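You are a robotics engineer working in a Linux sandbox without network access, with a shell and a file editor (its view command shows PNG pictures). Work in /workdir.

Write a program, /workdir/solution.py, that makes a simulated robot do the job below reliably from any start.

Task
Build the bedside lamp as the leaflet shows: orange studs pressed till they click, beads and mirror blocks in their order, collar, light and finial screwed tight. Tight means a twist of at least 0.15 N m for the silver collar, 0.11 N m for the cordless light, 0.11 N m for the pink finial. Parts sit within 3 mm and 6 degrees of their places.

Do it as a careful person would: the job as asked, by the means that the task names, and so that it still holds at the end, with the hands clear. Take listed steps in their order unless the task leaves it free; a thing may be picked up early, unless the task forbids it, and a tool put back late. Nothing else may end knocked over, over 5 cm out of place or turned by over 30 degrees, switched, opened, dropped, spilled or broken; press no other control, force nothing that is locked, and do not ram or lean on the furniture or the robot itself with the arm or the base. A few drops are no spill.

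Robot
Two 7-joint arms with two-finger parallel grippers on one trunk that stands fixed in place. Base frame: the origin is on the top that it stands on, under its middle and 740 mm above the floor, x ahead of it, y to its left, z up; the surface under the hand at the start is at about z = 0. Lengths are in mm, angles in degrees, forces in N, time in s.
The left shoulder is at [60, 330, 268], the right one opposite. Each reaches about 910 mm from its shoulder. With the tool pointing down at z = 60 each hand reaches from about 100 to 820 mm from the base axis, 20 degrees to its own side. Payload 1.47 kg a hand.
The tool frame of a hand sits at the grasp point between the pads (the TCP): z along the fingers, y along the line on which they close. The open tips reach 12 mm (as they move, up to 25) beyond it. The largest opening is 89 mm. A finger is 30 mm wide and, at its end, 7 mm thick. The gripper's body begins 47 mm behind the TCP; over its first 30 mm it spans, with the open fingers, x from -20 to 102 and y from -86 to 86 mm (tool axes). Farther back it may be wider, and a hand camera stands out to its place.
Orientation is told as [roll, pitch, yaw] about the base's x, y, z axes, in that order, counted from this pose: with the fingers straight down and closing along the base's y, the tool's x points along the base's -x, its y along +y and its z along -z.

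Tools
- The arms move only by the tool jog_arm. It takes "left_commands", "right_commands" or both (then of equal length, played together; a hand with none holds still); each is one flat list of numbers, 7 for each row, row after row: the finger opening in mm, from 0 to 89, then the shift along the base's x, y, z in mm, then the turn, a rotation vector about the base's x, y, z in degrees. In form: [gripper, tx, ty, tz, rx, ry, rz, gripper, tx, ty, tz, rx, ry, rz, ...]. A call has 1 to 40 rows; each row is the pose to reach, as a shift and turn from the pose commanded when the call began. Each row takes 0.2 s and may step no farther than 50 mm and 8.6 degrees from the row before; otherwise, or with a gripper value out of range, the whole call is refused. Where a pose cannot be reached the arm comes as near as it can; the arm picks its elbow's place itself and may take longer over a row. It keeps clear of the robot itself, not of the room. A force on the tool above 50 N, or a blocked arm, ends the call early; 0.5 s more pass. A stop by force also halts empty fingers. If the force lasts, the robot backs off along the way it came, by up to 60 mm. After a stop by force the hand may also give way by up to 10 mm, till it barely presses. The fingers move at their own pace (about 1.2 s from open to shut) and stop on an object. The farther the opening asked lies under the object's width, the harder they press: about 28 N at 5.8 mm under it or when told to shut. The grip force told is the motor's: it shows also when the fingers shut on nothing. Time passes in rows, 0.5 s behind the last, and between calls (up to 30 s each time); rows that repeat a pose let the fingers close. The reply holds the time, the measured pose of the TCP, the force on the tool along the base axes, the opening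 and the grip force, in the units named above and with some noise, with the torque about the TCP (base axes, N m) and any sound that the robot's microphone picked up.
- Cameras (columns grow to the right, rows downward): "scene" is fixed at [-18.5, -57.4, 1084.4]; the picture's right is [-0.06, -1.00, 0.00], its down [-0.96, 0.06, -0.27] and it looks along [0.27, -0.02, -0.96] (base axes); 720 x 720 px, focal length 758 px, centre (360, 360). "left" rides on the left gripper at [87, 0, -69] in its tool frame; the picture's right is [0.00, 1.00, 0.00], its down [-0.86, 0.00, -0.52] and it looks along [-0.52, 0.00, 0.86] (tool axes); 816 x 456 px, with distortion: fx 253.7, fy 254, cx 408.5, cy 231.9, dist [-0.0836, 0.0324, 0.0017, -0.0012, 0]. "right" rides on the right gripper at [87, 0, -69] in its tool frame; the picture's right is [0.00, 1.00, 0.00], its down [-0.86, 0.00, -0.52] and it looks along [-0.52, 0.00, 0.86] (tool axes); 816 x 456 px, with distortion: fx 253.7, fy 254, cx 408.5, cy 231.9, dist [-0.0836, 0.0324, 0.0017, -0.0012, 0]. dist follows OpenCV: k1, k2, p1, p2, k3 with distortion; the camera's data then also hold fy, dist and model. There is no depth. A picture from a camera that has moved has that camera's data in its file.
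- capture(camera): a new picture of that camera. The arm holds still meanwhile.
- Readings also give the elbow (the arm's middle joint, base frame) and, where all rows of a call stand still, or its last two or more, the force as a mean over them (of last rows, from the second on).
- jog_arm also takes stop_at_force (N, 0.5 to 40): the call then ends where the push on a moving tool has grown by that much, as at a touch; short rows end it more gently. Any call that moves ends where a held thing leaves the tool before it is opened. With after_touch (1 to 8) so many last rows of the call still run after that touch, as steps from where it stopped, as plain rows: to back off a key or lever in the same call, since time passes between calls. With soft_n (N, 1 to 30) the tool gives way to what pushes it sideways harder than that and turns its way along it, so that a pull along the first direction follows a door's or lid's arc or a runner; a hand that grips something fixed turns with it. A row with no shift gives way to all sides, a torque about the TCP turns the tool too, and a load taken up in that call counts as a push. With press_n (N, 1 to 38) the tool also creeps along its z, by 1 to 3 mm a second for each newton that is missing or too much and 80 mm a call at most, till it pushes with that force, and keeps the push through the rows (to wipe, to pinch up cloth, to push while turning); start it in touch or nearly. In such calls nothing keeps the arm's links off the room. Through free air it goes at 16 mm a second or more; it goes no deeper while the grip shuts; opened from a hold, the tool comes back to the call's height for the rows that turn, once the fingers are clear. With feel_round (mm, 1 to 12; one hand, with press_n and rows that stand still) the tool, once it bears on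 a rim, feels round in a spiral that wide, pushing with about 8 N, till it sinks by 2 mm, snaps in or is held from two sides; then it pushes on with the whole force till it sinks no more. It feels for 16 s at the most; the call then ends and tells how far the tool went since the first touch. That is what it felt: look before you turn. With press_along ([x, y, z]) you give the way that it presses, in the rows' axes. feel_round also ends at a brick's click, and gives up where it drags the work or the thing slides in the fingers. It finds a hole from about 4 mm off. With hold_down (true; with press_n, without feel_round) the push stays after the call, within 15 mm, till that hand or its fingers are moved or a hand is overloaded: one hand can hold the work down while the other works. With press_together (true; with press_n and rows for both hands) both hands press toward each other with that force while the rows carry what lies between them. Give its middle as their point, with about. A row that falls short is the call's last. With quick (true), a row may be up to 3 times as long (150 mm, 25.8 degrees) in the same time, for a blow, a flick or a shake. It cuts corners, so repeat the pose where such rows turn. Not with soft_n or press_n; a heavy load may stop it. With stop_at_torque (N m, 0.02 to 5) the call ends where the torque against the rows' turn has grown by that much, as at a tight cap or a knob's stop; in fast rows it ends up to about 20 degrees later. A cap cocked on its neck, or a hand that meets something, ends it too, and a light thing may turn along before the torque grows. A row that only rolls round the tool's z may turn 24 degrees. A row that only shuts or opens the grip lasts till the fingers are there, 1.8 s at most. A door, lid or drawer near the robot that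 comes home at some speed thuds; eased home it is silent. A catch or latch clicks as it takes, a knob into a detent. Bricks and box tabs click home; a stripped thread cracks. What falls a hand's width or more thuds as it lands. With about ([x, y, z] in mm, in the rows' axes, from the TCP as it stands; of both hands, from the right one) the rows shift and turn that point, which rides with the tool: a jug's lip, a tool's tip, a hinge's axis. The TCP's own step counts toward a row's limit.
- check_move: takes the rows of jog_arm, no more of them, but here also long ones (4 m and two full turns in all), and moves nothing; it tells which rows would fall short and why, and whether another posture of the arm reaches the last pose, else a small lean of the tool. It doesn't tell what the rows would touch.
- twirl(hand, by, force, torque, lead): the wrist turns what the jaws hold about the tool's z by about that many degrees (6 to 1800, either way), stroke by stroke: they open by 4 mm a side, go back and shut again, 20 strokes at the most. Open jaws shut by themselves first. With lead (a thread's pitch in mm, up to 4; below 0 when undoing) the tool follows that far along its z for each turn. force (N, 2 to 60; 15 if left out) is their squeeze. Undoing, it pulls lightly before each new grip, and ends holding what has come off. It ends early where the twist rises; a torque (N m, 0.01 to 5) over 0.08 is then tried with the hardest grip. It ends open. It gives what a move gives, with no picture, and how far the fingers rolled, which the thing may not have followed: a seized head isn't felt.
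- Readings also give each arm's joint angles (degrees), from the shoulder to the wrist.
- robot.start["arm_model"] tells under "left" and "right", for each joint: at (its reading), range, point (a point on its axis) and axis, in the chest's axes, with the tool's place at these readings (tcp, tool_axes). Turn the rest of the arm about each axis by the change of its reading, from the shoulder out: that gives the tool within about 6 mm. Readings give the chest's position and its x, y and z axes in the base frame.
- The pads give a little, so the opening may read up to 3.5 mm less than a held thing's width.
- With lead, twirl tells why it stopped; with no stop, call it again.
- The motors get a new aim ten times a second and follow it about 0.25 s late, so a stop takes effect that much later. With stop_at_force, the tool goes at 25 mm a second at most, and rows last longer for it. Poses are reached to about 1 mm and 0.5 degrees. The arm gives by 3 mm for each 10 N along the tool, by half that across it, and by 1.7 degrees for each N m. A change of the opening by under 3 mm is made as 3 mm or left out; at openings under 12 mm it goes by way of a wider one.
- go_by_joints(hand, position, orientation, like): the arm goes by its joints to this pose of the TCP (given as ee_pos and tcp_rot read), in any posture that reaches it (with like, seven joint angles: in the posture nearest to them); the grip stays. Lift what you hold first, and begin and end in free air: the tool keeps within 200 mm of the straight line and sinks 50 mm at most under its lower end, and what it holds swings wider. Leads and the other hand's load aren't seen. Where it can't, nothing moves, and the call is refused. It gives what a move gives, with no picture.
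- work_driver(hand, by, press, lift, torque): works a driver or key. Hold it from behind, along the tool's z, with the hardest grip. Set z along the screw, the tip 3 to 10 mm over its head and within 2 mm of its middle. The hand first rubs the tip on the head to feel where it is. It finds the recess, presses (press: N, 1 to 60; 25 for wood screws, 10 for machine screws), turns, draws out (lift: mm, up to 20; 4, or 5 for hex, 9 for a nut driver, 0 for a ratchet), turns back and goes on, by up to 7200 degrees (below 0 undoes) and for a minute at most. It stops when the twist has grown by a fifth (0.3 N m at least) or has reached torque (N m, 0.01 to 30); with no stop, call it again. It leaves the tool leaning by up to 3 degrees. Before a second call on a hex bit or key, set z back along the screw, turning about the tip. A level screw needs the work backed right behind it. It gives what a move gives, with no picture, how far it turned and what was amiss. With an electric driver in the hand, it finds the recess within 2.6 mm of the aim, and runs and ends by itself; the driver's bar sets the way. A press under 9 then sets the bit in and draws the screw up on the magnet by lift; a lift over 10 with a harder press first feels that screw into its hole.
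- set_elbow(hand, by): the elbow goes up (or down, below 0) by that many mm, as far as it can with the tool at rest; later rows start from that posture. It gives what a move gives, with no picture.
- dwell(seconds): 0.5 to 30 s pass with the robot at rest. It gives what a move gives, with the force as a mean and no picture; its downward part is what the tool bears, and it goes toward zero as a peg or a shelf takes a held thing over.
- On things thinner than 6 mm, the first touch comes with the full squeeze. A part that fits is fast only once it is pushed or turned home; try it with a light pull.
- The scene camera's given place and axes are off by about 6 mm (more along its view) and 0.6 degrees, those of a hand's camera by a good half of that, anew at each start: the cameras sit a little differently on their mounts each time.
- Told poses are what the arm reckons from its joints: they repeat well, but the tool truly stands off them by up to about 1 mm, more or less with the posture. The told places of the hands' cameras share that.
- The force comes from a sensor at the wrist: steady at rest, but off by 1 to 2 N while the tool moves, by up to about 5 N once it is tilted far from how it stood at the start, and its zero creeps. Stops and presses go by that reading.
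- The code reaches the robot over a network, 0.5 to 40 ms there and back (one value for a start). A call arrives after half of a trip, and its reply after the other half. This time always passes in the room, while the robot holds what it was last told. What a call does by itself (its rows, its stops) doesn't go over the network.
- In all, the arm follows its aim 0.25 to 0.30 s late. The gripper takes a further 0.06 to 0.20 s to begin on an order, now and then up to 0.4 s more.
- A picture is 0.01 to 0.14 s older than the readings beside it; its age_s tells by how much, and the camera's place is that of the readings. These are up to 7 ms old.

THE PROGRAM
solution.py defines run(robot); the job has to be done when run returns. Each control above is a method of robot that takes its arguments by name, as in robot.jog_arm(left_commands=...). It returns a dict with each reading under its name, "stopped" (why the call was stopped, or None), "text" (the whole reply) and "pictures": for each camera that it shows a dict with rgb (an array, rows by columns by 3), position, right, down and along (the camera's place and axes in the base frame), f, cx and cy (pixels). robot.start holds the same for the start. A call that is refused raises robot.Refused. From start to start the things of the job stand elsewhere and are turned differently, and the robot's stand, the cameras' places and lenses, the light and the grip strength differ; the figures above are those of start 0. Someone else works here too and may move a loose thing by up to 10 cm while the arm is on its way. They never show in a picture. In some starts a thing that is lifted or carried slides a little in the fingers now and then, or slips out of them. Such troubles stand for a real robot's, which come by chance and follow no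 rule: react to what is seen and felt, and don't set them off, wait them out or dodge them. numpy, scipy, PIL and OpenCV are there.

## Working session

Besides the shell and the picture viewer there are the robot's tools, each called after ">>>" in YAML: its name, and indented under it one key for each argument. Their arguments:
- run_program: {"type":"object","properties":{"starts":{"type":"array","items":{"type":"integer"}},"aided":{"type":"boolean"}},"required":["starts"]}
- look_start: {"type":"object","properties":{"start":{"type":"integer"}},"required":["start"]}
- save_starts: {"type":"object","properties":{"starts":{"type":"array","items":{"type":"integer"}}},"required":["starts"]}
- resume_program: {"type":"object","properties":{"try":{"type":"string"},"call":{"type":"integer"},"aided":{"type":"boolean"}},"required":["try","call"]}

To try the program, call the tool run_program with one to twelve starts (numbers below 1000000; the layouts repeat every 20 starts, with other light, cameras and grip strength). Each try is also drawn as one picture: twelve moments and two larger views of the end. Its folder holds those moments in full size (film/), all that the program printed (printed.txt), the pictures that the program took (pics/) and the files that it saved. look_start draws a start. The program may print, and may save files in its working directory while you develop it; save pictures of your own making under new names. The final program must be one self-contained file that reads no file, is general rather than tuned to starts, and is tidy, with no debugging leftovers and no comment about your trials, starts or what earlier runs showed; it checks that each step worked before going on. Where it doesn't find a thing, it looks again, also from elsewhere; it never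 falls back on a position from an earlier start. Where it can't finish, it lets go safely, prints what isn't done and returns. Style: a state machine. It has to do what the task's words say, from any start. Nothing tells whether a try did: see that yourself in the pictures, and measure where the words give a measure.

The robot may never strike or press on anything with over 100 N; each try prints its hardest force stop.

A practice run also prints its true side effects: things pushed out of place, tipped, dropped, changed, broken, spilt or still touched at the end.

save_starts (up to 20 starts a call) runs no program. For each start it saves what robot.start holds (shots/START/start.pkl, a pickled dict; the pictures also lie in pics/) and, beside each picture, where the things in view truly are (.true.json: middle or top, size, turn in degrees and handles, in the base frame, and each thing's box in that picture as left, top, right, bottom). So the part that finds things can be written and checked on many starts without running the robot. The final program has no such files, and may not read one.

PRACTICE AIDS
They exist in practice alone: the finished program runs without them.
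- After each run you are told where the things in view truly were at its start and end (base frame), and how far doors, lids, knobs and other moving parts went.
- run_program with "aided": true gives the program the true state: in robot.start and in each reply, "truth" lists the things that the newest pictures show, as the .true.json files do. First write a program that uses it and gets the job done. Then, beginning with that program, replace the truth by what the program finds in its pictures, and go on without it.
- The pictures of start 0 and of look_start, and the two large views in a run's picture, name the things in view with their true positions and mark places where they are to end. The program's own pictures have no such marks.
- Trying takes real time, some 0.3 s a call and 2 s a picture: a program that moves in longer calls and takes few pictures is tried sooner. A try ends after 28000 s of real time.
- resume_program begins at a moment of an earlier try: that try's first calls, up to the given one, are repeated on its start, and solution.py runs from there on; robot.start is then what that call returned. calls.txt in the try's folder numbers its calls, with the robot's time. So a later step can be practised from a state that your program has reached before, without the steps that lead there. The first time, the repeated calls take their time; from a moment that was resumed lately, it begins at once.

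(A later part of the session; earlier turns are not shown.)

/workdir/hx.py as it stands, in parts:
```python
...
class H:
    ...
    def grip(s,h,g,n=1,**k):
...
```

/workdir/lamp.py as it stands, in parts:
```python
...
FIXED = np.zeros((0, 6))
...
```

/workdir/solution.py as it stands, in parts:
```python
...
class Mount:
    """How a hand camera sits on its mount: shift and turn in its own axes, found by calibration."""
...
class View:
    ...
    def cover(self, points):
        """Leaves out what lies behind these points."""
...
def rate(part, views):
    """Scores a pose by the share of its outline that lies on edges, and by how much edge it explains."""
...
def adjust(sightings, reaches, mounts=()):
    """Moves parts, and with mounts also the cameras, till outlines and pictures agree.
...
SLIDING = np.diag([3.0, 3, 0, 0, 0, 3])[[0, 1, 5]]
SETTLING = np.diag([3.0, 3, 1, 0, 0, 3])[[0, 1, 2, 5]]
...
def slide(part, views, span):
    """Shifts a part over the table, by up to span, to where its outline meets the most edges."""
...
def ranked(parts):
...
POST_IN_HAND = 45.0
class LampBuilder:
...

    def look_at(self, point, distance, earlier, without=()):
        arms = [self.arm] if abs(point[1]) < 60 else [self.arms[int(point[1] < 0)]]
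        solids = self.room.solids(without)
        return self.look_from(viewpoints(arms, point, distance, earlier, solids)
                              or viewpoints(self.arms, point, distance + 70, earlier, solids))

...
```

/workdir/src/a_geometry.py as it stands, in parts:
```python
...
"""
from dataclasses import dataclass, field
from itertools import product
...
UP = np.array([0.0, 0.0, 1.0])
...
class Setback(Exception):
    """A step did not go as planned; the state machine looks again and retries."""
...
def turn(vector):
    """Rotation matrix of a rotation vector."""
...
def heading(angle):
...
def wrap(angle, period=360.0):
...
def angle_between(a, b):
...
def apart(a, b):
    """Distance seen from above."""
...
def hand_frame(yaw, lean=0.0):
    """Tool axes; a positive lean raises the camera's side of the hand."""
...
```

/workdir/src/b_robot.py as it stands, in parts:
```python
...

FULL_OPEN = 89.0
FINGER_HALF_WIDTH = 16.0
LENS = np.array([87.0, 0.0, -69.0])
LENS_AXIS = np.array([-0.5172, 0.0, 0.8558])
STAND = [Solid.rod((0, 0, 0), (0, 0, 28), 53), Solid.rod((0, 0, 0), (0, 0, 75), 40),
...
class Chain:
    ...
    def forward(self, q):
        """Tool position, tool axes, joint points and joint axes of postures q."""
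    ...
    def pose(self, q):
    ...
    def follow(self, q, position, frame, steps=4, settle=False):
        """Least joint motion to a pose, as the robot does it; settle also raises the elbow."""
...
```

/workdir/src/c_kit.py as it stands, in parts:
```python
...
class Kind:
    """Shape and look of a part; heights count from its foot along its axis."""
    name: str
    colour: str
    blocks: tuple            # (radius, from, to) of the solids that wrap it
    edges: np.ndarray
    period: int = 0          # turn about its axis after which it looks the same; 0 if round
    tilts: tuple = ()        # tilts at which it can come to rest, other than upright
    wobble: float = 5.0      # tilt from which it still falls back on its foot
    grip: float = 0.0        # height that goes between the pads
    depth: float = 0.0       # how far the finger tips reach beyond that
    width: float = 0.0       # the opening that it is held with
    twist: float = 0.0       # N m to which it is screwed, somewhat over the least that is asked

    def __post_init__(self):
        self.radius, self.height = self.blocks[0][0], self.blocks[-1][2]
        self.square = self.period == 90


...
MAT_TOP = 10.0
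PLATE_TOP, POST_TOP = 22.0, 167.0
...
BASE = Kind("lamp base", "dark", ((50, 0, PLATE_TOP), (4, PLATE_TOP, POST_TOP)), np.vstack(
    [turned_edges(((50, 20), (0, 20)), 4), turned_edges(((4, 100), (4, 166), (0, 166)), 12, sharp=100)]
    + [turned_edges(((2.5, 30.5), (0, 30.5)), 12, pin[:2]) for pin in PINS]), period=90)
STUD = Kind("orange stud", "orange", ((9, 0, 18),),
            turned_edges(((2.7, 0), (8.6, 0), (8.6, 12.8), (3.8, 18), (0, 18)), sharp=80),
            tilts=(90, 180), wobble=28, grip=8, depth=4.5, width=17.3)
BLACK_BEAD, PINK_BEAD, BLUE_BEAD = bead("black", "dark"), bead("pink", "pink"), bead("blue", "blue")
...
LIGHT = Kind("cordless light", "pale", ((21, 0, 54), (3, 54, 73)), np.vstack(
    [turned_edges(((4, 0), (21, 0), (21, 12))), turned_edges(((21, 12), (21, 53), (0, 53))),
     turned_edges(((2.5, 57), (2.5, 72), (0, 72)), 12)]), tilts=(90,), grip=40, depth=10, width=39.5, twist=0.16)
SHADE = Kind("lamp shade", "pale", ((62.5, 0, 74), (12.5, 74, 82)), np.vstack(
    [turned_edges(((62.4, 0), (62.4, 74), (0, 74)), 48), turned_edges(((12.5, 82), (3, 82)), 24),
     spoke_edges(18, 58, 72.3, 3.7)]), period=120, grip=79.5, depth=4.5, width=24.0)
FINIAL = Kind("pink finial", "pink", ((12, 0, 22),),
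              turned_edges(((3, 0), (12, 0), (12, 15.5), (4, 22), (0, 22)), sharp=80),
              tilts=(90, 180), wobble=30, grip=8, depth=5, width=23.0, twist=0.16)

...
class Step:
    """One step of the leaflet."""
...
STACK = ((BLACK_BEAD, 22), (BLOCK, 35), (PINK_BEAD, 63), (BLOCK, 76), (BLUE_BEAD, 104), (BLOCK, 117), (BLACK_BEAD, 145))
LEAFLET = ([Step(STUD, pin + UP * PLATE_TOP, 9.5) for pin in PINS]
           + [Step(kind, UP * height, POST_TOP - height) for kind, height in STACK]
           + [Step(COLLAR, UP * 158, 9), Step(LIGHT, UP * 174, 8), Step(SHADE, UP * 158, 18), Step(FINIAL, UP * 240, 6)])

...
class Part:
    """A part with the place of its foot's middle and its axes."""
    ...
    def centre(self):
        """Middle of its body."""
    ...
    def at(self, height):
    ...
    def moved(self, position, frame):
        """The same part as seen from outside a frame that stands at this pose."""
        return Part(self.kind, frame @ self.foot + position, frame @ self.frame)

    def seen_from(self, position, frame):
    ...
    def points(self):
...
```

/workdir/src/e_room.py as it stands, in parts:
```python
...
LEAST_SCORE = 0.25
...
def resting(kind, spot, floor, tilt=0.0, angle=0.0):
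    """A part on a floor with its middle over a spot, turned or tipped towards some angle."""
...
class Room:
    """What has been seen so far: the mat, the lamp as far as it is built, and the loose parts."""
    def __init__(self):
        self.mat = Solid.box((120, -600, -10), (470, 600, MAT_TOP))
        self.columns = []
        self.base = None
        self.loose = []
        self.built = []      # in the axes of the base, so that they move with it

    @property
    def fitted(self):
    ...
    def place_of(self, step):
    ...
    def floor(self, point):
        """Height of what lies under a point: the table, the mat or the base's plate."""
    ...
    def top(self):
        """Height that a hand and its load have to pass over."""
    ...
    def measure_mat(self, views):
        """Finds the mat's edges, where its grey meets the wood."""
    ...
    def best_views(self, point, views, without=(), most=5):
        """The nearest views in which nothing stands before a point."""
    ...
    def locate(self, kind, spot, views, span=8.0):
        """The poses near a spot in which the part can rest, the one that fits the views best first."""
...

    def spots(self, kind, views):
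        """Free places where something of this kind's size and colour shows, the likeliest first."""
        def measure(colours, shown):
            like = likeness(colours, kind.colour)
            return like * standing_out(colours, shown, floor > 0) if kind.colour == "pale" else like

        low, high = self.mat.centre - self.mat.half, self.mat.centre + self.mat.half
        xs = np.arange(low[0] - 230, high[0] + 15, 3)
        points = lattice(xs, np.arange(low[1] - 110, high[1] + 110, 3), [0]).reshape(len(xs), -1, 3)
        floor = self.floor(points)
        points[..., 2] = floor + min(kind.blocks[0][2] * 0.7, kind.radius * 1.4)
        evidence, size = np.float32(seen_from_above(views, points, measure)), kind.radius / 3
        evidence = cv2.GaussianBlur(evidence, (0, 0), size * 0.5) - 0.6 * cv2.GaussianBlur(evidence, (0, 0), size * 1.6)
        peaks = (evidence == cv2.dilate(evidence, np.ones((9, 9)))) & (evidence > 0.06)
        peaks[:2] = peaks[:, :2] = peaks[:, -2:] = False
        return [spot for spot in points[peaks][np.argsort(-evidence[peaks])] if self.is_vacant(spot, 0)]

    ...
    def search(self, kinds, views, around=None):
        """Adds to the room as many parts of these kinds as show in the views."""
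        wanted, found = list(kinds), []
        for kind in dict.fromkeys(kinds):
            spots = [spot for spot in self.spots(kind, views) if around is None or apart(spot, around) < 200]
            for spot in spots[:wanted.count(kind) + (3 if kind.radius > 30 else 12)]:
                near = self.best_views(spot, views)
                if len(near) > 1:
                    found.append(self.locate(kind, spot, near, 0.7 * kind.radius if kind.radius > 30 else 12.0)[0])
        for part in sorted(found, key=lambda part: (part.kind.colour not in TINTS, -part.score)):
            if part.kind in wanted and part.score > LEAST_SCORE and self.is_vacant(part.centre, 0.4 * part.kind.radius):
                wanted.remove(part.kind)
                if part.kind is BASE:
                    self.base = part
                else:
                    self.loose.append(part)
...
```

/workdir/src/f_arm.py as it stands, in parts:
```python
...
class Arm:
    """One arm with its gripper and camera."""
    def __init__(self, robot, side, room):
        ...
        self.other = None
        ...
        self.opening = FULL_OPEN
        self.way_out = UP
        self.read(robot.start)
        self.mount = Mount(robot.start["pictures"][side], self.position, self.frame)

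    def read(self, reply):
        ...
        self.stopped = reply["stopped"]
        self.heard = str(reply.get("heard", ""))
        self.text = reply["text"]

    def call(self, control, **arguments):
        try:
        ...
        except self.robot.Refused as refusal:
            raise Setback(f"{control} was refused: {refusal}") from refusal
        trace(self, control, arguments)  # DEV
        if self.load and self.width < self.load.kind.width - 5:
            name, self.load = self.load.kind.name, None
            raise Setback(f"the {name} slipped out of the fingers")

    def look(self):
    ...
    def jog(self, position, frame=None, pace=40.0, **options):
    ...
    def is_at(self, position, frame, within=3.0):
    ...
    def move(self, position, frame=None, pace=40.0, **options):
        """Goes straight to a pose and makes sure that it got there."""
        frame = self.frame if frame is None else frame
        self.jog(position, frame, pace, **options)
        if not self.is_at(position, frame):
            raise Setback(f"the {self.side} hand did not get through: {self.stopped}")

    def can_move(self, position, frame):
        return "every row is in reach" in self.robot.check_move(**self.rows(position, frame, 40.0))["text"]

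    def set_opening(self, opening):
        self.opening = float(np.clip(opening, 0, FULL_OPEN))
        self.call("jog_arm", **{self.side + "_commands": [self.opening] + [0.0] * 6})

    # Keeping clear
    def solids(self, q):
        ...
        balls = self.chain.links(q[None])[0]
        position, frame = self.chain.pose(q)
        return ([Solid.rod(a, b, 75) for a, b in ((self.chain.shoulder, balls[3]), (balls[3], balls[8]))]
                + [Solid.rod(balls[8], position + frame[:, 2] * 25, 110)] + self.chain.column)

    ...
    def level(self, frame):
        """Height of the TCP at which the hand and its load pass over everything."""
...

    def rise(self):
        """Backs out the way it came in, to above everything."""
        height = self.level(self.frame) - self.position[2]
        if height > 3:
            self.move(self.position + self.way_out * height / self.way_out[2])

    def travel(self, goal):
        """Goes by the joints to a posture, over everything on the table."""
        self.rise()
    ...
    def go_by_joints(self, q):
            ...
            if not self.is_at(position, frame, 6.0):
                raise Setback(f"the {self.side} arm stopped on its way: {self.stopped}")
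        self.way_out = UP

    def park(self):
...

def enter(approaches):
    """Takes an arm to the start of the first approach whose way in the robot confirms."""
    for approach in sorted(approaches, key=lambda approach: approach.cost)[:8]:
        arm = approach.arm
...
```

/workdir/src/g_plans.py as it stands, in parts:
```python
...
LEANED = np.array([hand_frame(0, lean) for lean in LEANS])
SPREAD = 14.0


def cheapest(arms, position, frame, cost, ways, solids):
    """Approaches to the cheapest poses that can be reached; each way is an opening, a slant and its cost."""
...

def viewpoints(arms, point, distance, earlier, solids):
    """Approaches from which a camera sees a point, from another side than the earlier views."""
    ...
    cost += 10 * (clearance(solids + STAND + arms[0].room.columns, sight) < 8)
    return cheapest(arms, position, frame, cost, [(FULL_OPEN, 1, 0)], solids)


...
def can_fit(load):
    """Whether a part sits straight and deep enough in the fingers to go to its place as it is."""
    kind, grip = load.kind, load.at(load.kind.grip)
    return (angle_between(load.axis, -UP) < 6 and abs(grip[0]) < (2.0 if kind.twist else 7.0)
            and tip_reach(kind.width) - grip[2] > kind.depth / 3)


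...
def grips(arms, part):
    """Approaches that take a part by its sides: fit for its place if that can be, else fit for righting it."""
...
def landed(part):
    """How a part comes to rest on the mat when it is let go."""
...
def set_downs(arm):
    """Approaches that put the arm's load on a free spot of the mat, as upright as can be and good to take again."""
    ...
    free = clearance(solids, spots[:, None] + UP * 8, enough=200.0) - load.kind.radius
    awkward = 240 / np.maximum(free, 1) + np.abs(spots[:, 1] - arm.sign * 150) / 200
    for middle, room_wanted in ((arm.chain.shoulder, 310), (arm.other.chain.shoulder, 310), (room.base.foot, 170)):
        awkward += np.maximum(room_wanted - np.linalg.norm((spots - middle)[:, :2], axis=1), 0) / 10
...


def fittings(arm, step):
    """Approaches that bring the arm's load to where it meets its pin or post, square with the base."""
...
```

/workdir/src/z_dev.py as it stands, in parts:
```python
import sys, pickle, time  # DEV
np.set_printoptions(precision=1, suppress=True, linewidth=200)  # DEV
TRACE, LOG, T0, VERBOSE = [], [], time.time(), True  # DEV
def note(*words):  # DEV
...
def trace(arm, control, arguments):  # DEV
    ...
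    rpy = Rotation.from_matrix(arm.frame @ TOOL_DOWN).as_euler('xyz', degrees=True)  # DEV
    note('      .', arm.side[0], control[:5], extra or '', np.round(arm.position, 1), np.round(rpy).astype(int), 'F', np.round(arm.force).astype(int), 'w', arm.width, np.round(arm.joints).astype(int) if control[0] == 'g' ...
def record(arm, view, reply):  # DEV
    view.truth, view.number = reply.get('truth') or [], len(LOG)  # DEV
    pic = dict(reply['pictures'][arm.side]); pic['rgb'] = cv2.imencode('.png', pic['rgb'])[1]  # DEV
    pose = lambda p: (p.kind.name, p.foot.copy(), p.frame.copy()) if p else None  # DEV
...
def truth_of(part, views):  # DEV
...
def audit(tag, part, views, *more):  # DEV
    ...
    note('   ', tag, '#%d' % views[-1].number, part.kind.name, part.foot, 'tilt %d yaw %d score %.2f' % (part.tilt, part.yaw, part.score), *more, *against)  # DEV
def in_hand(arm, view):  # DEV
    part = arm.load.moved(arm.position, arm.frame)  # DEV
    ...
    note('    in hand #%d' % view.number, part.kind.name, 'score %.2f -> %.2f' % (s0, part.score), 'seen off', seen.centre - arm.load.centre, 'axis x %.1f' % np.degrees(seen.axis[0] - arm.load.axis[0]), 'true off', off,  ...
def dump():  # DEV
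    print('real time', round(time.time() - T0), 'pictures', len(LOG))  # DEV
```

```bash
cd /workdir; df -h . | tail -1; du -sh runs; python3 - <<'E'
import re
def sub(f,a,b,n=1):
    s=open(f).read(); assert s.count(a)>=1,(f,a); open(f,'w').write(s.replace(a,b) if n==0 else s.replace(a,b,n))
# kit
f='src/c_kit.py'
sub(f,"    twist: float = 0.0       # N m to which it is screwed, somewhat over the least that is asked\n",
"    twist: float = 0.0       # N m to which it is screwed, somewhat over the least that is asked\n    pitch: float = 1.25      # of its thread\n")
sub(f,"width=23.0, twist=0.16)","width=23.0, twist=0.16, pitch=0.8)")
sub(f,"UP * PLATE_TOP, 9.5)","UP * PLATE_TOP, 8.5)")
sub(f,"Step(LIGHT, UP * 174, 8), Step(SHADE, UP * 158, 18), Step(FINIAL, UP * 240, 6)])","Step(LIGHT, UP * 174.6, 7.5), Step(SHADE, UP * 158.6, 17), Step(FINIAL, UP * 240.6, 7)])")
sub(f,"return Part(self.kind, frame @ self.foot + position, frame @ self.frame)","return Part(self.kind, frame @ self.foot + position, frame @ self.frame, self.score)")
# arm
f='src/f_arm.py'
sub(f,'''        self.heard = str(reply.get("heard", ""))
        self.text = reply["text"]
''','''        self.clicks += "snap" in str(reply.get("heard"))
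        self.reply = reply  # DEV
''')
sub(f,"        self.way_out = UP\n        self.read(robot.start)","        self.way_out = UP\n        self.clicks = 0\n        self.read(robot.start)")
sub(f,'''            name, self.load = self.load.kind.name, None
            raise Setback(f"the {name} slipped out of the fingers")
''','''            name, self.load, self.room.last_seen = self.load.kind.name, None, self.position
            raise Setback(f"the {name} slipped out of the fingers")

    @property
    def held(self):
        """The load in the base frame."""
        return self.load.moved(self.position, self.frame)
''')
sub(f,'''        self.jog(position, frame, pace, **options)
        if not self.is_at(position, frame):
            raise Setback(f"the {self.side} hand did not get through: {self.stopped}")
''','''        self.jog(position, frame, pace, **options)
        if not self.stopped and not self.is_at(position, frame, 2.0):
            self.jog(position, frame, pace, **options)
        if not self.is_at(position, frame):
            raise Setback(f"the {self.side} hand did not get through")
''')
sub(f,'''    def set_opening(self, opening):
        self.opening = float(np.clip(opening, 0, FULL_OPEN))
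        self.call("jog_arm", **{self.side + "_commands": [self.opening] + [0.0] * 6})
''','''    def stand(self, rows=1, **options):
        self.call("jog_arm", **{self.side + "_commands": [self.opening, 0, 0, 0, 0, 0, 0] * rows}, **options)

    def set_opening(self, opening):
        self.opening = float(np.clip(opening, 0, FULL_OPEN))
        self.stand()

    def release(self):
        """Opens the fingers and tells where the load was left."""
        part, self.load = self.held, None
        self.set_opening(part.kind.width + SPREAD)
        return part

    def is_held_back(self):
        """Whether the load resists a light pull."""
        start = self.position
        self.jog(start + UP * 5, pace=1.5, stop_at_force=10)
        self.stand(3)
        pull = self.idle_force[2] - self.force[2]
        note('    pull %.1f rose %.1f' % (pull, self.position[2] - start[2]))  # DEV
        if pull > 3:
            self.jog(self.position - UP * 0.3 * pull, pace=1.5)
        return pull > 3
''')
sub(f,"        self.mount = Mount(robot.start","        self.idle_force = self.force\n        self.mount = Mount(robot.start")
sub(f,'''        if height > 3:
            self.move(self.position + self.way_out * height / self.way_out[2])
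''','''        if height > 3:
            self.jog(self.position + self.way_out * height / self.way_out[2])
            if self.level(self.frame) - self.position[2] > 15:
                raise Setback(f"the {self.side} hand cannot rise")
''')
sub(f,'''        position, frame = self.chain.pose(q)
        if np.abs(q - self.joints).max() > 2:
            angles''','''        """Turns the joints evenly to a posture, in stages where the hand swings wide."""
        path = self.chain.forward(np.linspace(self.joints, q, 9))[0]
        swing = np.linalg.norm(path - np.linspace(path[0], path[-1], 9), axis=1).max()
        if swing > 130 or path[:, 2].min() < path[[0, -1], 2].min() - 35:
            self.go_by_joints((self.joints + q) / 2)
            return self.go_by_joints(q)
        position, frame = self.chain.pose(q)
        if np.abs(q - self.joints).max() > 2:
            angles''')
sub(f,'''stopped on its way: {self.stopped}")
        self.way_out = UP
''','''stopped on its way")
        self.way_out, self.idle_force = UP, self.force
''')
s=open(f).read(); s=s[:s.index("\n\ndef enter(approaches)")]; open(f,'w').write(s)
sub(f,'raise Setback(f"{control} was refused: {refusal}") from refusal','note("    refused", control, refusal, self.joints, arguments.get("like"))  # DEV\n            raise Setback(f"{control} was refused") from refusal')
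sub('src/g_plans.py',"SPREAD = 14.0\n","")
sub('src/b_robot.py',"FULL_OPEN = 89.0\n","FULL_OPEN = 89.0\nSPREAD = 14.0        # by which the open fingers are wider than a part\nPOST_IN_HAND = 45.0  # how far a post can reach in behind the TCP\n")
sub('src/g_plans.py',"abs(grip[0]) < (2.0 if kind.twist else 7.0)","abs(grip[0]) < (3.0 if kind.twist else 7.0)")
f='src/e_room.py'
sub(f,"        self.built = []      # in the axes of the base, so that they move with it\n","        self.built = []          # in the axes of the base, so that they move with it\n        self.last_seen = None    # where something went missing\n")
sub(f,'''    def spots(self, kind, views):''','''    def locate_fitted(self, step, views):
        """The step's part as it sits over its place: how high, and how turned."""
        place = self.place_of(step)
        guesses = [rate(Part(step.kind, place.at(height), turn(UP * angle) @ place.frame), views)
                   for angle in range(0, step.kind.period or 1, 5) for height in (0, 2, 4.5)]
        part = ranked(guesses)[0]
        adjust([(part, views, SETTLING[2:])], (3, 2, 2, 2))
        return rate(part, views)

    def forget_moved(self, views, around):
        """Drops the loose parts near a point that the views do not show where they were."""
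        for part in [part for part in self.loose if apart(part.centre, around) < 160]:
            near = self.best_views(part.centre, views, [part])
            if len(near) > 1 and rate(slide(part, near, 2.0), near).score < 0.6 * LEAST_SCORE:
                audit('forgot', part, near)  # DEV
                self.loose.remove(part)

    def spots(self, kind, views):''')
sub(f,'''                if part.kind is BASE:
                    self.base = part
''','''                if part.kind is BASE:
                    self.set_base(part, views)
''')
s=open(f).read(); s+='''
    def set_base(self, base, views):
        """Takes a newly found base, turned by the quarter that fits the studs on it."""
        def evidence(turned):
            return sum(rate(part.moved(turned.foot, turned.frame), views).evidence for part in self.built)

        self.base = max((Part(BASE, base.foot, turn(UP * angle) @ base.frame, base.score) for angle in (0, 90, 180, 270)),
                        key=evidence)
'''
open(f,'w').write(s)
E
cat > src/h_builder.py <<'E'


# ----------------------------------------------------------------------------- the job

OVERVIEW = ((290, 400, 340, 180, 16), (290, 130, 340, 180, 16), (230, 130, 340, 180, -10), (330, 400, 340, 180, -15),
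            (350, 60, 240, 180, 0), (350, 60, 330, 90, 0), (350, 60, 330, 270, 0), (350, 60, 240, 20, 0),
            (350, 0, 400, 180, 0))
MOST_SETBACKS, MOST_STATES = 14, 160     # in one step of the leaflet
STUD_PUSH, FEELING_PUSH = 34, 8


class LampBuilder:
    """The state machine: each state does one thing, checks it and returns the next state."""

    def __init__(self, robot):
        self.room = Room()
        self.arms = left, right = [Arm(robot, side, self.room) for side in ("left", "right")]
        left.other, right.other = right, left
        self.room.columns = left.chain.column + right.chain.column
        self.chance = np.random.default_rng(0)
        self.arm = left
        self.part = None         # the part that is being worked on
        self.begin_step()

    def begin_step(self):
        self.setbacks = self.states = 0
        self.fast = False        # the step's part has clicked, is tight or has been turned square

    @property
    def step(self):
        return LEAFLET[len(self.room.built)]

    def run(self):
        state = self.survey
        while state:
            note('STATE', state.__name__, len(self.room.built), 'sb', self.setbacks, 't', round(time.time() - T0), round(self.arm.reply['time']))  # DEV
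            self.states += 1
            try:
                state = state()
            except Setback as setback:
                print(f"Step {len(self.room.built) + 1}: {setback}.")
                note('SETBACK', setback)  # DEV
                self.setbacks += 1
                state = self.recover
            except Exception: note('CRASH', traceback.format_exc()); print('CRASH'); self.setbacks += 3; state = self.recover  # DEV
            if state and (self.setbacks > MOST_SETBACKS or self.states > MOST_STATES):
                state = self.give_up()

    def enter(self, approaches):
        """Takes an arm to the start of the best approach that the robot confirms; setbacks vary the choice."""
        costs = [approach.cost + 0.6 * (approach.arm is not self.arm) + self.chance.uniform(0, min(self.setbacks, 4))
                 for approach in approaches]
        failures = dict.fromkeys(self.arms, 0)
        for i in np.argsort(costs):
            approach, arm = approaches[i], approaches[i].arm
            if failures[arm] < 5:
                self.arm = arm.other
                arm.other.park()
                self.arm = arm
                if arm.reaches(approach):
                    return approach
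                failures[arm] += 1
        raise Setback("no arm can get there")

    # Finding things

    def free_arms(self):
        return [arm for arm in self.arms if not arm.load]

    def look_from(self, approaches):
        approach = self.enter(approaches)
        self.arm.opening = FULL_OPEN
        self.arm.move(approach.position, approach.frame)
        if self.arm.width < FULL_OPEN - 1.5:
            self.arm.set_opening(FULL_OPEN)
        return self.arm.look()

    def look_at(self, point, distance, earlier, without=()):
        """A picture of a point, from another side than the earlier ones."""
        arms, solids = self.free_arms(), self.room.solids(without)
        nearest = max(arms, key=lambda arm: arm.sign * point[1] + 60 * (arm is self.arm))
        return self.look_from(viewpoints([nearest], point, distance, earlier, solids)
                              or viewpoints(arms, point, distance + 70, earlier, solids))

    def overview(self):
        """Pictures of the whole mat and what lies round it."""
        views, aside = [], 25 * heading(100 * self.setbacks) * (self.setbacks > 0)
        turns = np.array([0, -20, 20, -40, 40, -60, 60])
        for arm, (x, y, z, yaw, lean) in product(self.free_arms(), OVERVIEW):
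            position = np.array([x, arm.sign * y, max(z, self.room.top() + 60)]) + aside
            frames = np.array([hand_frame(arm.sign * yaw + turned, lean) for turned in turns])
            approaches = arm.approaches(np.tile(position, (len(turns), 1)), frames, FULL_OPEN, np.abs(turns) / 4,
                                        self.room.solids())
            if approaches:
                views.append(self.look_from(approaches))
        return views

    def missing(self):
        kinds = [step.kind for step in LEAFLET[len(self.room.built):]] + [BASE] * (self.room.base is None)
        for part in self.room.loose + [arm.load for arm in self.arms if arm.load]:
            kinds.remove(part.kind)
        return kinds

    def find_missing(self, views, around=None):
        for large in (True, False):
            self.room.search([kind for kind in self.missing() if (kind.radius > 30) == large], views, around)

    def lose(self, part):
        """Forgets a part that is no longer where it was seen."""
        self.room.loose = [other for other in self.room.loose if other is not part]
        self.room.last_seen = part.centre
        raise Setback(f"the {part.kind.name} is not where it was")

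    def survey(self):
        """Finds the mat, the base and every part, and calibrates the cameras on them and on the fingers."""
        room, mounts = self.room, [arm.mount for arm in self.arms]
        room.base, room.loose = None, []
        views = self.overview()
        fingers = [(view.fingers, [view], FIXED) for view in views]
        adjust(fingers, (24, 16, 10, 6, 3), mounts)
        room.measure_mat(views)
        marks = [resting(kind, spot, room.floor(spot)) for kind in (STUD, PINK_BEAD, BLUE_BEAD)
                 for spot in room.spots(kind, views)[:4]]
        adjust(fingers + [(mark, room.best_views(mark.centre, views, most=30), SLIDING) for mark in marks],
               (12, 10, 8, 6, 4, 3), mounts)
        room.measure_mat(views)
        self.find_missing(views)
        adjust(fingers + [(part, room.best_views(part.centre, views, [part], 30), SLIDING)
                          for part in room.parts() if part.tilt < 1], (3, 2, 2, 2), mounts)
        note('mounts', *[m.error.round(1) for m in mounts], 'mat', room.mat.centre - room.mat.half, room.mat.centre + room.mat.half, 'missing', [k.name for k in self.missing()])  # DEV
        for part in room.parts(): audit('survey', part, views)  # DEV
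        if room.base is None or len(self.missing()) > 4:
            room.base = None
            raise Setback("the kit does not show")
        return self.choose

    def search(self):
        """Looks for what is missing: first round where it was, then everywhere."""
        room = self.room
        around, room.last_seen = room.last_seen, None
        known = list(room.loose)  # DEV
        if around is None:
            views = self.overview()
        else:
            views = []
            for _ in range(3):
                views.append(self.look_at(around * [1, 1, 0] + UP * MAT_TOP, 230, views))
            room.forget_moved(views, around)
        self.find_missing(views, around)
        for part in room.loose: part in known or audit('found', part, views)  # DEV
        if around is None and room.base is None:
            raise Setback("the lamp's base is nowhere to be seen")
        return self.check if around is None and self.lacks_part() else self.choose

    def lacks_part(self):
        return all(part.kind is not self.step.kind for part in self.room.loose + [arm.load for arm in self.arms if arm.load])

    def choose(self):
        """Decides what to do next for the leaflet's step."""
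        room = self.room
        if len(room.built) == len(LEAFLET):
            return self.finish
        if room.last_seen is not None or room.base is None or self.lacks_part():
            return self.search
        for arm in self.arms:
            if arm.load:
                self.arm = arm
                return self.carry if self.is_ready(arm.load) and self.setbacks % 3 < 2 else self.set_down
        parts = [part for part in room.loose if part.kind is self.step.kind]
        if self.step.kind is SHADE:
            parts = [part for part in room.loose if part.kind is FINIAL and apart(part.foot, room.base.foot) < 140] or parts
        if self.part not in parts or self.setbacks % 4 == 3:
            self.part = min(parts, key=lambda part: (part is self.part, apart(part.centre, self.arm.position)))
        return self.examine

    def examine(self):
        """Looks at the part from close by, from side after side, till it is sure how it lies."""
        part, views = self.part, []
        point = part.at(part.kind.grip) if part.kind is SHADE else part.centre
        for distance in (130, 100, 100, 100):
            views.append(self.look_at(point, distance, views, [part] * (part.kind is not SHADE)))
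            if len(views) > 1:
                best, *others = self.room.locate(part.kind, part.centre, views, 12.0)
                audit('examine', best, views, [(round(p.tilt), round(p.evidence)) for p in [best] + others[:4]])  # DEV
                if best.score < LEAST_SCORE:
                    self.lose(part)
                if all(other.evidence < 0.7 * best.evidence for other in others if angle_between(other.axis, best.axis) > 20):
                    break
        part.foot, part.frame, part.score = best.foot, best.frame, best.score
        return self.pick

    # Handling loose parts

    def is_ready(self, load):
        return load.kind is self.step.kind and can_fit(load)

    def take(self, part, approaches):
        """Closes the fingers on a part, after a last look from right before it."""
        approach, kind = self.enter(approaches), part.kind
        arm = approach.arm
        note('   grip', part.seen_from(approach.position, approach.frame).at(kind.grip).round(1), (part.axis @ approach.frame).round(2), 'opening', approach.opening, 'cost', round(approach.cost, 1))  # DEV
        arm.opening = approach.opening
        arm.move(approach.position + approach.way_out * 45, approach.frame)
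        view, before = arm.look(), part.foot
        adjust([(slide(part, [view], 4.0), [view], SLIDING[:2])], (3, 2, 2))
        rate(part, [view])
        audit('hover', part, [view], (part.foot - before).round(1))  # DEV
        if part.score < LEAST_SCORE * 0.8:
            self.lose(part)
        self.room.last_seen = part.centre
        arm.move(approach.position + part.foot - before, approach.frame, stop_at_force=10)
        arm.set_opening(0)
        if abs(arm.width - kind.width) > 4.5:
            arm.set_opening(approach.opening)
            raise Setback(f"the fingers did not close on the {kind.name}")
        arm.load, self.room.last_seen = part.seen_from(arm.position, arm.frame), None
        arm.load.foot[1] -= arm.load.at(kind.grip)[1]

    def sight_load(self, view):
        """The load as the picture shows it, shifted across the fingers."""
        arm = self.arm
        part = arm.held
        adjust([(part, [view], np.c_[arm.frame.T[:2] * 2, np.zeros((2, 3))])], (6, 4, 3, 2, 2))
        rate(part, [view])
        in_hand(arm, view, part)  # DEV
        return part.seen_from(arm.position, arm.frame)

    def pick(self):
        """Takes the part up; if it is hemmed in, its nearest neighbour comes first."""
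        part = self.part
        approaches = grips(self.arms, part)
        if not approaches:
            near = [other for other in self.room.loose if other is not part and apart(other.centre, part.centre) < 150]
            if not near:
                self.lose(part)
            self.part = min(near, key=lambda other: apart(other.centre, part.centre) - other.kind.radius)
            return self.examine
        self.take(part, approaches)
        self.room.loose.remove(part)
        arm = self.arm
        if self.is_ready(arm.load):
            arm.load = self.sight_load(arm.look())
        arm.rise()
        return self.carry if self.is_ready(arm.load) else self.set_down

    def set_down(self):
        """Puts the load on a free spot of the mat, to be looked at and taken anew."""
        arm = self.arm
        approach = self.enter(set_downs(arm))
        arm.move(approach.position + UP * 25, approach.frame)
        self.sight_load(arm.look())  # DEV
        arm.jog(approach.position - UP * 1.5, approach.frame, pace=3.0, stop_at_force=4)
        if not arm.is_at(approach.position, approach.frame, 18.0):
            raise Setback("the way down to the mat is blocked")
        self.part = landed(arm.release())
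        note('   set down', self.part.centre.round(), 'tilt', round(self.part.tilt))  # DEV
        self.room.loose.append(self.part)
        arm.rise()
        return self.choose

    # Fitting a part to the lamp

    def sight_lamp(self, view):
        """Brings the lamp's place up to date, by its base or, under the shade, by its top part."""
        room = self.room
        mark = room.fitted[-1] if self.step.kind in (SHADE, FINIAL) else room.base.moved(np.zeros(3), np.eye(3))
        before = mark.foot
        adjust([(slide(mark, [view], 6.0), [view], SLIDING)], (3, 2, 2))
        rate(mark, [view])
        audit('lamp', mark, [view], (mark.foot - before).round(1))  # DEV
        if mark.score < 0.6 * LEAST_SCORE:
            return False
        room.base.foot = room.base.foot + mark.foot - before
        if mark.kind is BASE:
            room.base.frame = mark.frame
        return True

    def over_place(self, height):
        """Where the TCP is when the load's foot stands this high over its place."""
        return self.room.place_of(self.step).at(height) - self.arm.frame @ self.arm.load.foot

    def height_left(self):
        return (self.arm.position - self.over_place(0))[2]

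    def carry(self):
        """Brings the load right over its pin or post, watching both."""
        arm, step = self.arm, self.step
        approach = self.enter(fittings(arm, step))
        last = step.lead_in + 8
        for height in (last + 22, last) if self.height_left() > last + 40 else (last,):
            view = arm.look()
            seen = self.sight_load(view)
            if np.linalg.norm(seen.foot - arm.load.foot) > 2.5 or seen.score < 0.55 * arm.load.score:
                print(f"The {step.kind.name} has slid in the fingers.")
                note('SLID')  # DEV
                return self.set_down
            if step.kind is not SHADE:
                view.cover(arm.held.points())
            if not self.sight_lamp(view):
                arm.rise()
                self.room.base = None
                raise Setback("the lamp is not where it was")
            arm.move(self.over_place(height), approach.frame, stop_at_force=8)
        return self.press_stud if step.kind is STUD else self.start_thread if step.kind.twist else self.slide_on

    def press_stud(self):
        """Feels the stud onto its pin and presses till it clicks."""
        arm = self.arm
        arm.clicks = 0
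        arm.jog(self.over_place(1), pace=1.2, stop_at_force=5)
        note('    left %.1f' % self.height_left())  # DEV
        if not arm.clicks and self.height_left() > 4.5:
            arm.stand(5, press_n=STUD_PUSH, feel_round=3)
            note('    left %.1f' % self.height_left())  # DEV
        if not arm.clicks and self.height_left() > 4.5:
            raise Setback("the stud did not find its pin")
        for push in (14, 20, 26): arm.clicks or arm.stand(6, press_n=push)  # DEV
        if not arm.clicks:
            arm.stand(10, press_n=STUD_PUSH if self.setbacks < 2 else 38)
            note('    left %.1f' % self.height_left())  # DEV
        arm.release()
        self.fast = arm.clicks > 0
        return self.check

    def slide_on(self):
        """Feels the load onto the post, and lowers it as far as the hand can follow."""
        arm, step = self.arm, self.step
        for _ in range(3):
            arm.stand(5, press_n=FEELING_PUSH, feel_round=4)
            note('    left %.1f' % self.height_left())  # DEV
            if self.height_left() < 4 or arm.position[2] < MAT_TOP + POST_TOP - POST_IN_HAND + 8:
                break
            if self.height_left() > step.lead_in - 8:
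                raise Setback(f"the {step.kind.name} did not slide on")
        arm.release()
        return self.check

    def start_thread(self):
        """Sets the load on its thread; a light pull tells whether that has caught."""
        arm, step = self.arm, self.step
        for feel in (False, True):
            if feel:
                arm.stand(5, press_n=FEELING_PUSH, feel_round=3)
            else:
                arm.jog(self.over_place(0), pace=1.2, stop_at_force=5)
            left = self.height_left()
            note('    left %.1f' % left)  # DEV
            if arm.is_held_back():
                return self.screw
            if left < step.lead_in - 3:
                arm.jog(self.over_place(0), pace=1.2, stop_at_force=5)
                return self.screw
        raise Setback(f"the {step.kind.name} did not find its thread")

    def screw(self):
        """Turns the part till the twist has risen to what holds it tight."""
        arm, kind = self.arm, self.step.kind
        lowest, axis = self.over_place(0)[2], self.room.place_of(self.step).foot
        if apart(arm.position, axis) > 1.5:
            arm.release()
            arm.move(np.r_[axis[:2], arm.position[2]], stop_at_force=8)
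        arm.load, arm.opening = None, kind.width + SPREAD
        for _ in range(6):
            arm.call("twirl", hand=arm.side, by=720, force=25, torque=kind.twist, lead=kind.pitch * (arm.position[2] > lowest))
            note('    rolled', arm.reply.get('fingers rolled'), arm.reply.get('strokes'))  # DEV
            self.fast = "torque asked" in (arm.stopped or "")
            if self.fast:
                break
        arm.set_opening(kind.width + SPREAD)
        return self.check

    def askew(self, part):
        """By how much a fitted part is turned out of square with the base."""
        return wrap(part.yaw - self.room.base.yaw, np.gcd(part.kind.period, 90)) if part.kind.period else 0.0

    def check(self):
        """Looks, from up to three sides, whether the step's part sits in its place."""
        room, step, arm = self.room, self.step, self.arm
        place, views = room.place_of(step), []
        if apart(arm.position, place.foot) < 30:
            arm.rise(50 if step.kind is STUD else np.inf)
            views.append(arm.look())
            self.sight_lamp(views[0])
        for count in (1 + bool(step.kind.period or step.kind.twist), 3):
            while len(views) < count:
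                views.append(self.look_at(place.at(step.kind.height * 0.8), 90, views, extra=place.solids()))
            self.part = part = room.locate_fitted(step, views)
            high = part.foot[2] - place.foot[2]
            audit('check', part, views, 'high %.1f askew %.1f' % (high, self.askew(part)))  # DEV
            if part.score > LEAST_SCORE and abs(high) < (3 if self.fast or not step.kind.twist else 8):
                break
        if part.score < LEAST_SCORE or abs(high) > 8:
            room.last_seen = place.foot
            raise Setback(f"the {step.kind.name} does not sit in its place")
        if not self.fast and (step.kind is STUD or step.kind.twist) or abs(self.askew(part)) > (4.5 if self.fast else 2.5):
            return self.take_hold
        room.built.append(Part(step.kind, step.place, room.base.frame.T @ part.frame))
        self.begin_step()
        return self.choose

    def take_hold(self):
        """Grips the part where it sits on the lamp, to press, screw or turn it home."""
        part, kind = self.part, self.part.kind
        self.setbacks += self.fast or not kind.period
        self.take(part, [approach for approach in grips(self.arms, part)
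                         if kind.square or can_fit(part.seen_from(approach.position, approach.frame))])
        return self.press_stud if kind is STUD else self.screw if kind.twist else self.turn_square

    def turn_square(self):
        arm, part = self.arm, self.part
        spin = turn(-UP * self.askew(part))
        arm.move(part.foot + spin @ (arm.position - part.foot), spin @ arm.frame, stop_at_force=15)
        arm.release()
        self.fast = True
        return self.check

    # Setbacks and the end

    def sits_on_lamp(self):
        """Whether the load is on its pin, post or thread, where the hand must not pull at it."""
        arm, step = self.arm, self.step
        return (self.room.base and arm.load.kind is step.kind and apart(arm.position, self.over_place(0)) < 6
                and self.height_left() < step.lead_in + 4 and (self.height_left() < step.lead_in - 6 or arm.is_held_back()))

    def recover(self):
        """Gets the hand free and up, and starts over on the step."""
        arm = self.arm
        if arm.load and self.sits_on_lamp():
            arm.release()
            return self.check
        if not arm.load:
            arm.set_opening(max(arm.opening, arm.width + SPREAD * (arm.opening < arm.width - 2)))
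        arm.rise()
        return self.choose if self.room.base or self.room.built or arm.load else self.survey

    def finish(self):
        for self.arm in self.arms:
            self.arm.park()
        print("The lamp is built.")

    def give_up(self):
        """Lets go of what is held, takes the hands away and tells what is left to do."""
        for self.arm in self.arms:
            with suppress(Setback):
                if self.arm.load and self.sits_on_lamp():
                    self.arm.release()
                elif self.arm.load:
                    self.set_down()
            with suppress(Setback):
                self.arm.park()
        left = [step.kind.name for step in LEAFLET[len(self.room.built):]]
        print("Not done:", ", ".join(left or ["taking the hands clear"]) + ".")


def run(robot):
    LampBuilder(robot).run()
    dump()  # DEV
E
python3 - <<'E'
def sub(f,a,b):
    s=open(f).read(); assert s.count(a)>=1,(f,a); open(f,'w').write(s.replace(a,b,1))
f='/workdir/src/h_builder.py'
sub(f,'''    def look_at(self, point, distance, earlier, without=()):
        """A picture of a point, from another side than the earlier ones."""
        arms, solids = self.free_arms(), self.room.solids(without)
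''','''    def look_at(self, point, distance, earlier, subject=None):
        """A picture of a point, from another side than the earlier ones."""
        arms, solids = self.free_arms(), self.room.solids([subject])
''')
sub(f,'''viewpoints([nearest], point, distance, earlier, solids)
                              or viewpoints(arms, point, distance + 70, earlier, solids))''','''viewpoints([nearest], point, distance, earlier, solids, subject)
                              or viewpoints(arms, point, distance + 70, earlier, solids, subject))''')
sub(f,"self.look_at(point, distance, views, [part] * (part.kind is not SHADE))","self.look_at(point, distance, views, part)")
sub(f,"90, views, extra=place.solids())","90, views, place)")
f='/workdir/src/g_plans.py'
sub(f,"def viewpoints(arms, point, distance, earlier, solids):","def viewpoints(arms, point, distance, earlier, solids, subject):")
sub(f,"    return cheapest(arms, position, frame, cost, [(FULL_OPEN, 1, 0)], solids)","    return cheapest(arms, position, frame, cost, [(FULL_OPEN, 1, 0)], solids + (subject.solids() if subject else []))")
sub(f,"(room.base.foot, 170)):","(lamp, 170)):")
sub(f,"    awkward = 240 /","    lamp = room.base.foot if room.base else room.mat.centre\n    awkward = 240 /")
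f='/workdir/src/f_arm.py'
sub(f,'''    def rise(self):
        """Backs out the way it came in, to above everything."""
        height = self.level(self.frame) - self.position[2]
        if height > 3:
            self.jog(self.position + self.way_out * height / self.way_out[2])
            if self.level(self.frame) - self.position[2] > 15:
''','''    def rise(self, most=np.inf):
        """Backs out the way it came in, to above everything."""
        goal = min(self.level(self.frame), self.position[2] + most)
        if goal - self.position[2] > 3:
            self.jog(self.position + self.way_out * (goal - self.position[2]) / self.way_out[2])
            if goal - self.position[2] > 15:
''')
s=open(f).read(); s+='''
    def reaches(self, approach):
        """Goes to the start of an approach, and tells whether the robot confirms the way in from there."""
        self.rise()
        load = self.load
        try:
            self.travel(approach.entry)
        except Setback:
            if self.load is not load:
                raise
            note('   travel failed', sys.exc_info()[1])  # DEV
            return False
        self.way_out = approach.way_out
        return self.can_move(approach.position, approach.frame) or bool(note('   way in refused', np.round(approach.position), np.round(approach.entry)))  # DEV
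        return self.can_move(approach.position, approach.frame)
'''
open(f,'w').write(s)
sub('/workdir/src/a_geometry.py',"from dataclasses import","from contextlib import suppress\nfrom dataclasses import")
f='/workdir/src/z_dev.py'
s=open(f).read()
s=s.replace("import sys, pickle, time","import sys, pickle, time, traceback").replace(", T0, VERBOSE = [], [], time.time(), True",", T0 = [], [], time.time()")
s=s.replace("arm.stopped or '', arm.heard)","(arm.stopped or '')[:130].replace('stopped in row', 'row'), arm.reply.get('heard') or '', [l.split(':')[1] for l in arm.reply['text'].splitlines() if 'first touch:' in l] or '')")
a=s.index("def in_hand"); b=s.index("def dump")
s=s[:a]+'''def in_hand(arm, view, part):  # DEV
    held = arm.held; t = truth_of(held, [view])  # DEV
    off = (t['centre'] - held.at(held.kind.height / 2)) @ arm.frame if t else None  # DEV
    note('    in hand #%d' % view.number, part.kind.name, 'score %.2f -> %.2f' % (held.score, part.score), 'seen', ((part.foot - held.foot) @ arm.frame)[:2], 'true', off, 'tilt', t and (t['tilt'], round(held.tilt)))  # DEV
'''+s[b:]
s=s.replace("cv2.imencode('.png', pic['rgb'])[1]","cv2.imencode('.png', pic['rgb'], [cv2.IMWRITE_PNG_COMPRESSION, 3])[1]")
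open(f,'w').write(s)
E
python3 build.py; python3 -m pyflakes solution.py 2>&1 | head; sed -n '/def travel/,$p' src/f_arm.py
```

```text
/dev/vda        252G  2.4G   79G   3% /
873M	runs
1659 lines
python3.13: No module named pyflakes
    def travel(self, goal):
        """Goes by the joints to a posture, over everything on the table."""
        self.rise()
        middle = self.chain.solve(np.array([[330, self.sign * 230, self.room.top() + 200]]), hand_frame(180)[None])[0][0]
        lifted = [[self.raised(self.joints, by), self.raised(goal, by)] for by in (60, 130)]
        routes = [[], lifted[0][:1], lifted[0][1:], [middle], *lifted, [lifted[1][0], middle, lifted[1][1]]]
        for route in routes:
            stops = [self.joints, *route, goal]
            if all(self.is_clear(a, b) for a, b in zip(stops, stops[1:])):
                for q in stops[1:]:
                    self.go_by_joints(q)
                return
        raise Setback(f"no free way for the {self.side} arm")

    def go_by_joints(self, q):
        """Turns the joints evenly to a posture, in stages where the hand swings wide."""
        path = self.chain.forward(np.linspace(self.joints, q, 9))[0]
        swing = np.linalg.norm(path - np.linspace(path[0], path[-1], 9), axis=1).max()
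        if swing > 130 or path[:, 2].min() < path[[0, -1], 2].min() - 35:
            self.go_by_joints((self.joints + q) / 2)
            return self.go_by_joints(q)
        position, frame = self.chain.pose(q)
        if np.abs(q - self.joints).max() > 2:
            angles = Rotation.from_matrix(frame @ TOOL_DOWN).as_euler("xyz", degrees=True)
            self.call("go_by_joints", hand=self.side, position=position.tolist(), orientation=angles.tolist(),
                      like=q.tolist())
            if not self.is_at(position, frame, 6.0):
                raise Setback(f"the {self.side} arm stopped on its way")
        self.way_out, self.idle_force = UP, self.force

    def park(self):
        if not self.is_at(*self.chain.pose(self.home), 10.0):
            self.travel(self.home)

    def reaches(self, approach):
        """Goes to the start of an approach, and tells whether the robot confirms the way in from there."""
        self.rise()
        load = self.load
        try:
            self.travel(approach.entry)
        except Setback:
            if self.load is not load:
                raise
            note('   travel failed', sys.exc_info()[1])  # DEV
            return False
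        self.way_out = approach.way_out
        return self.can_move(approach.position, approach.frame) or bool(note('   way in refused', np.round(approach.position), np.round(approach.entry)))  # DEV
        return self.can_move(approach.position, approach.frame)
```

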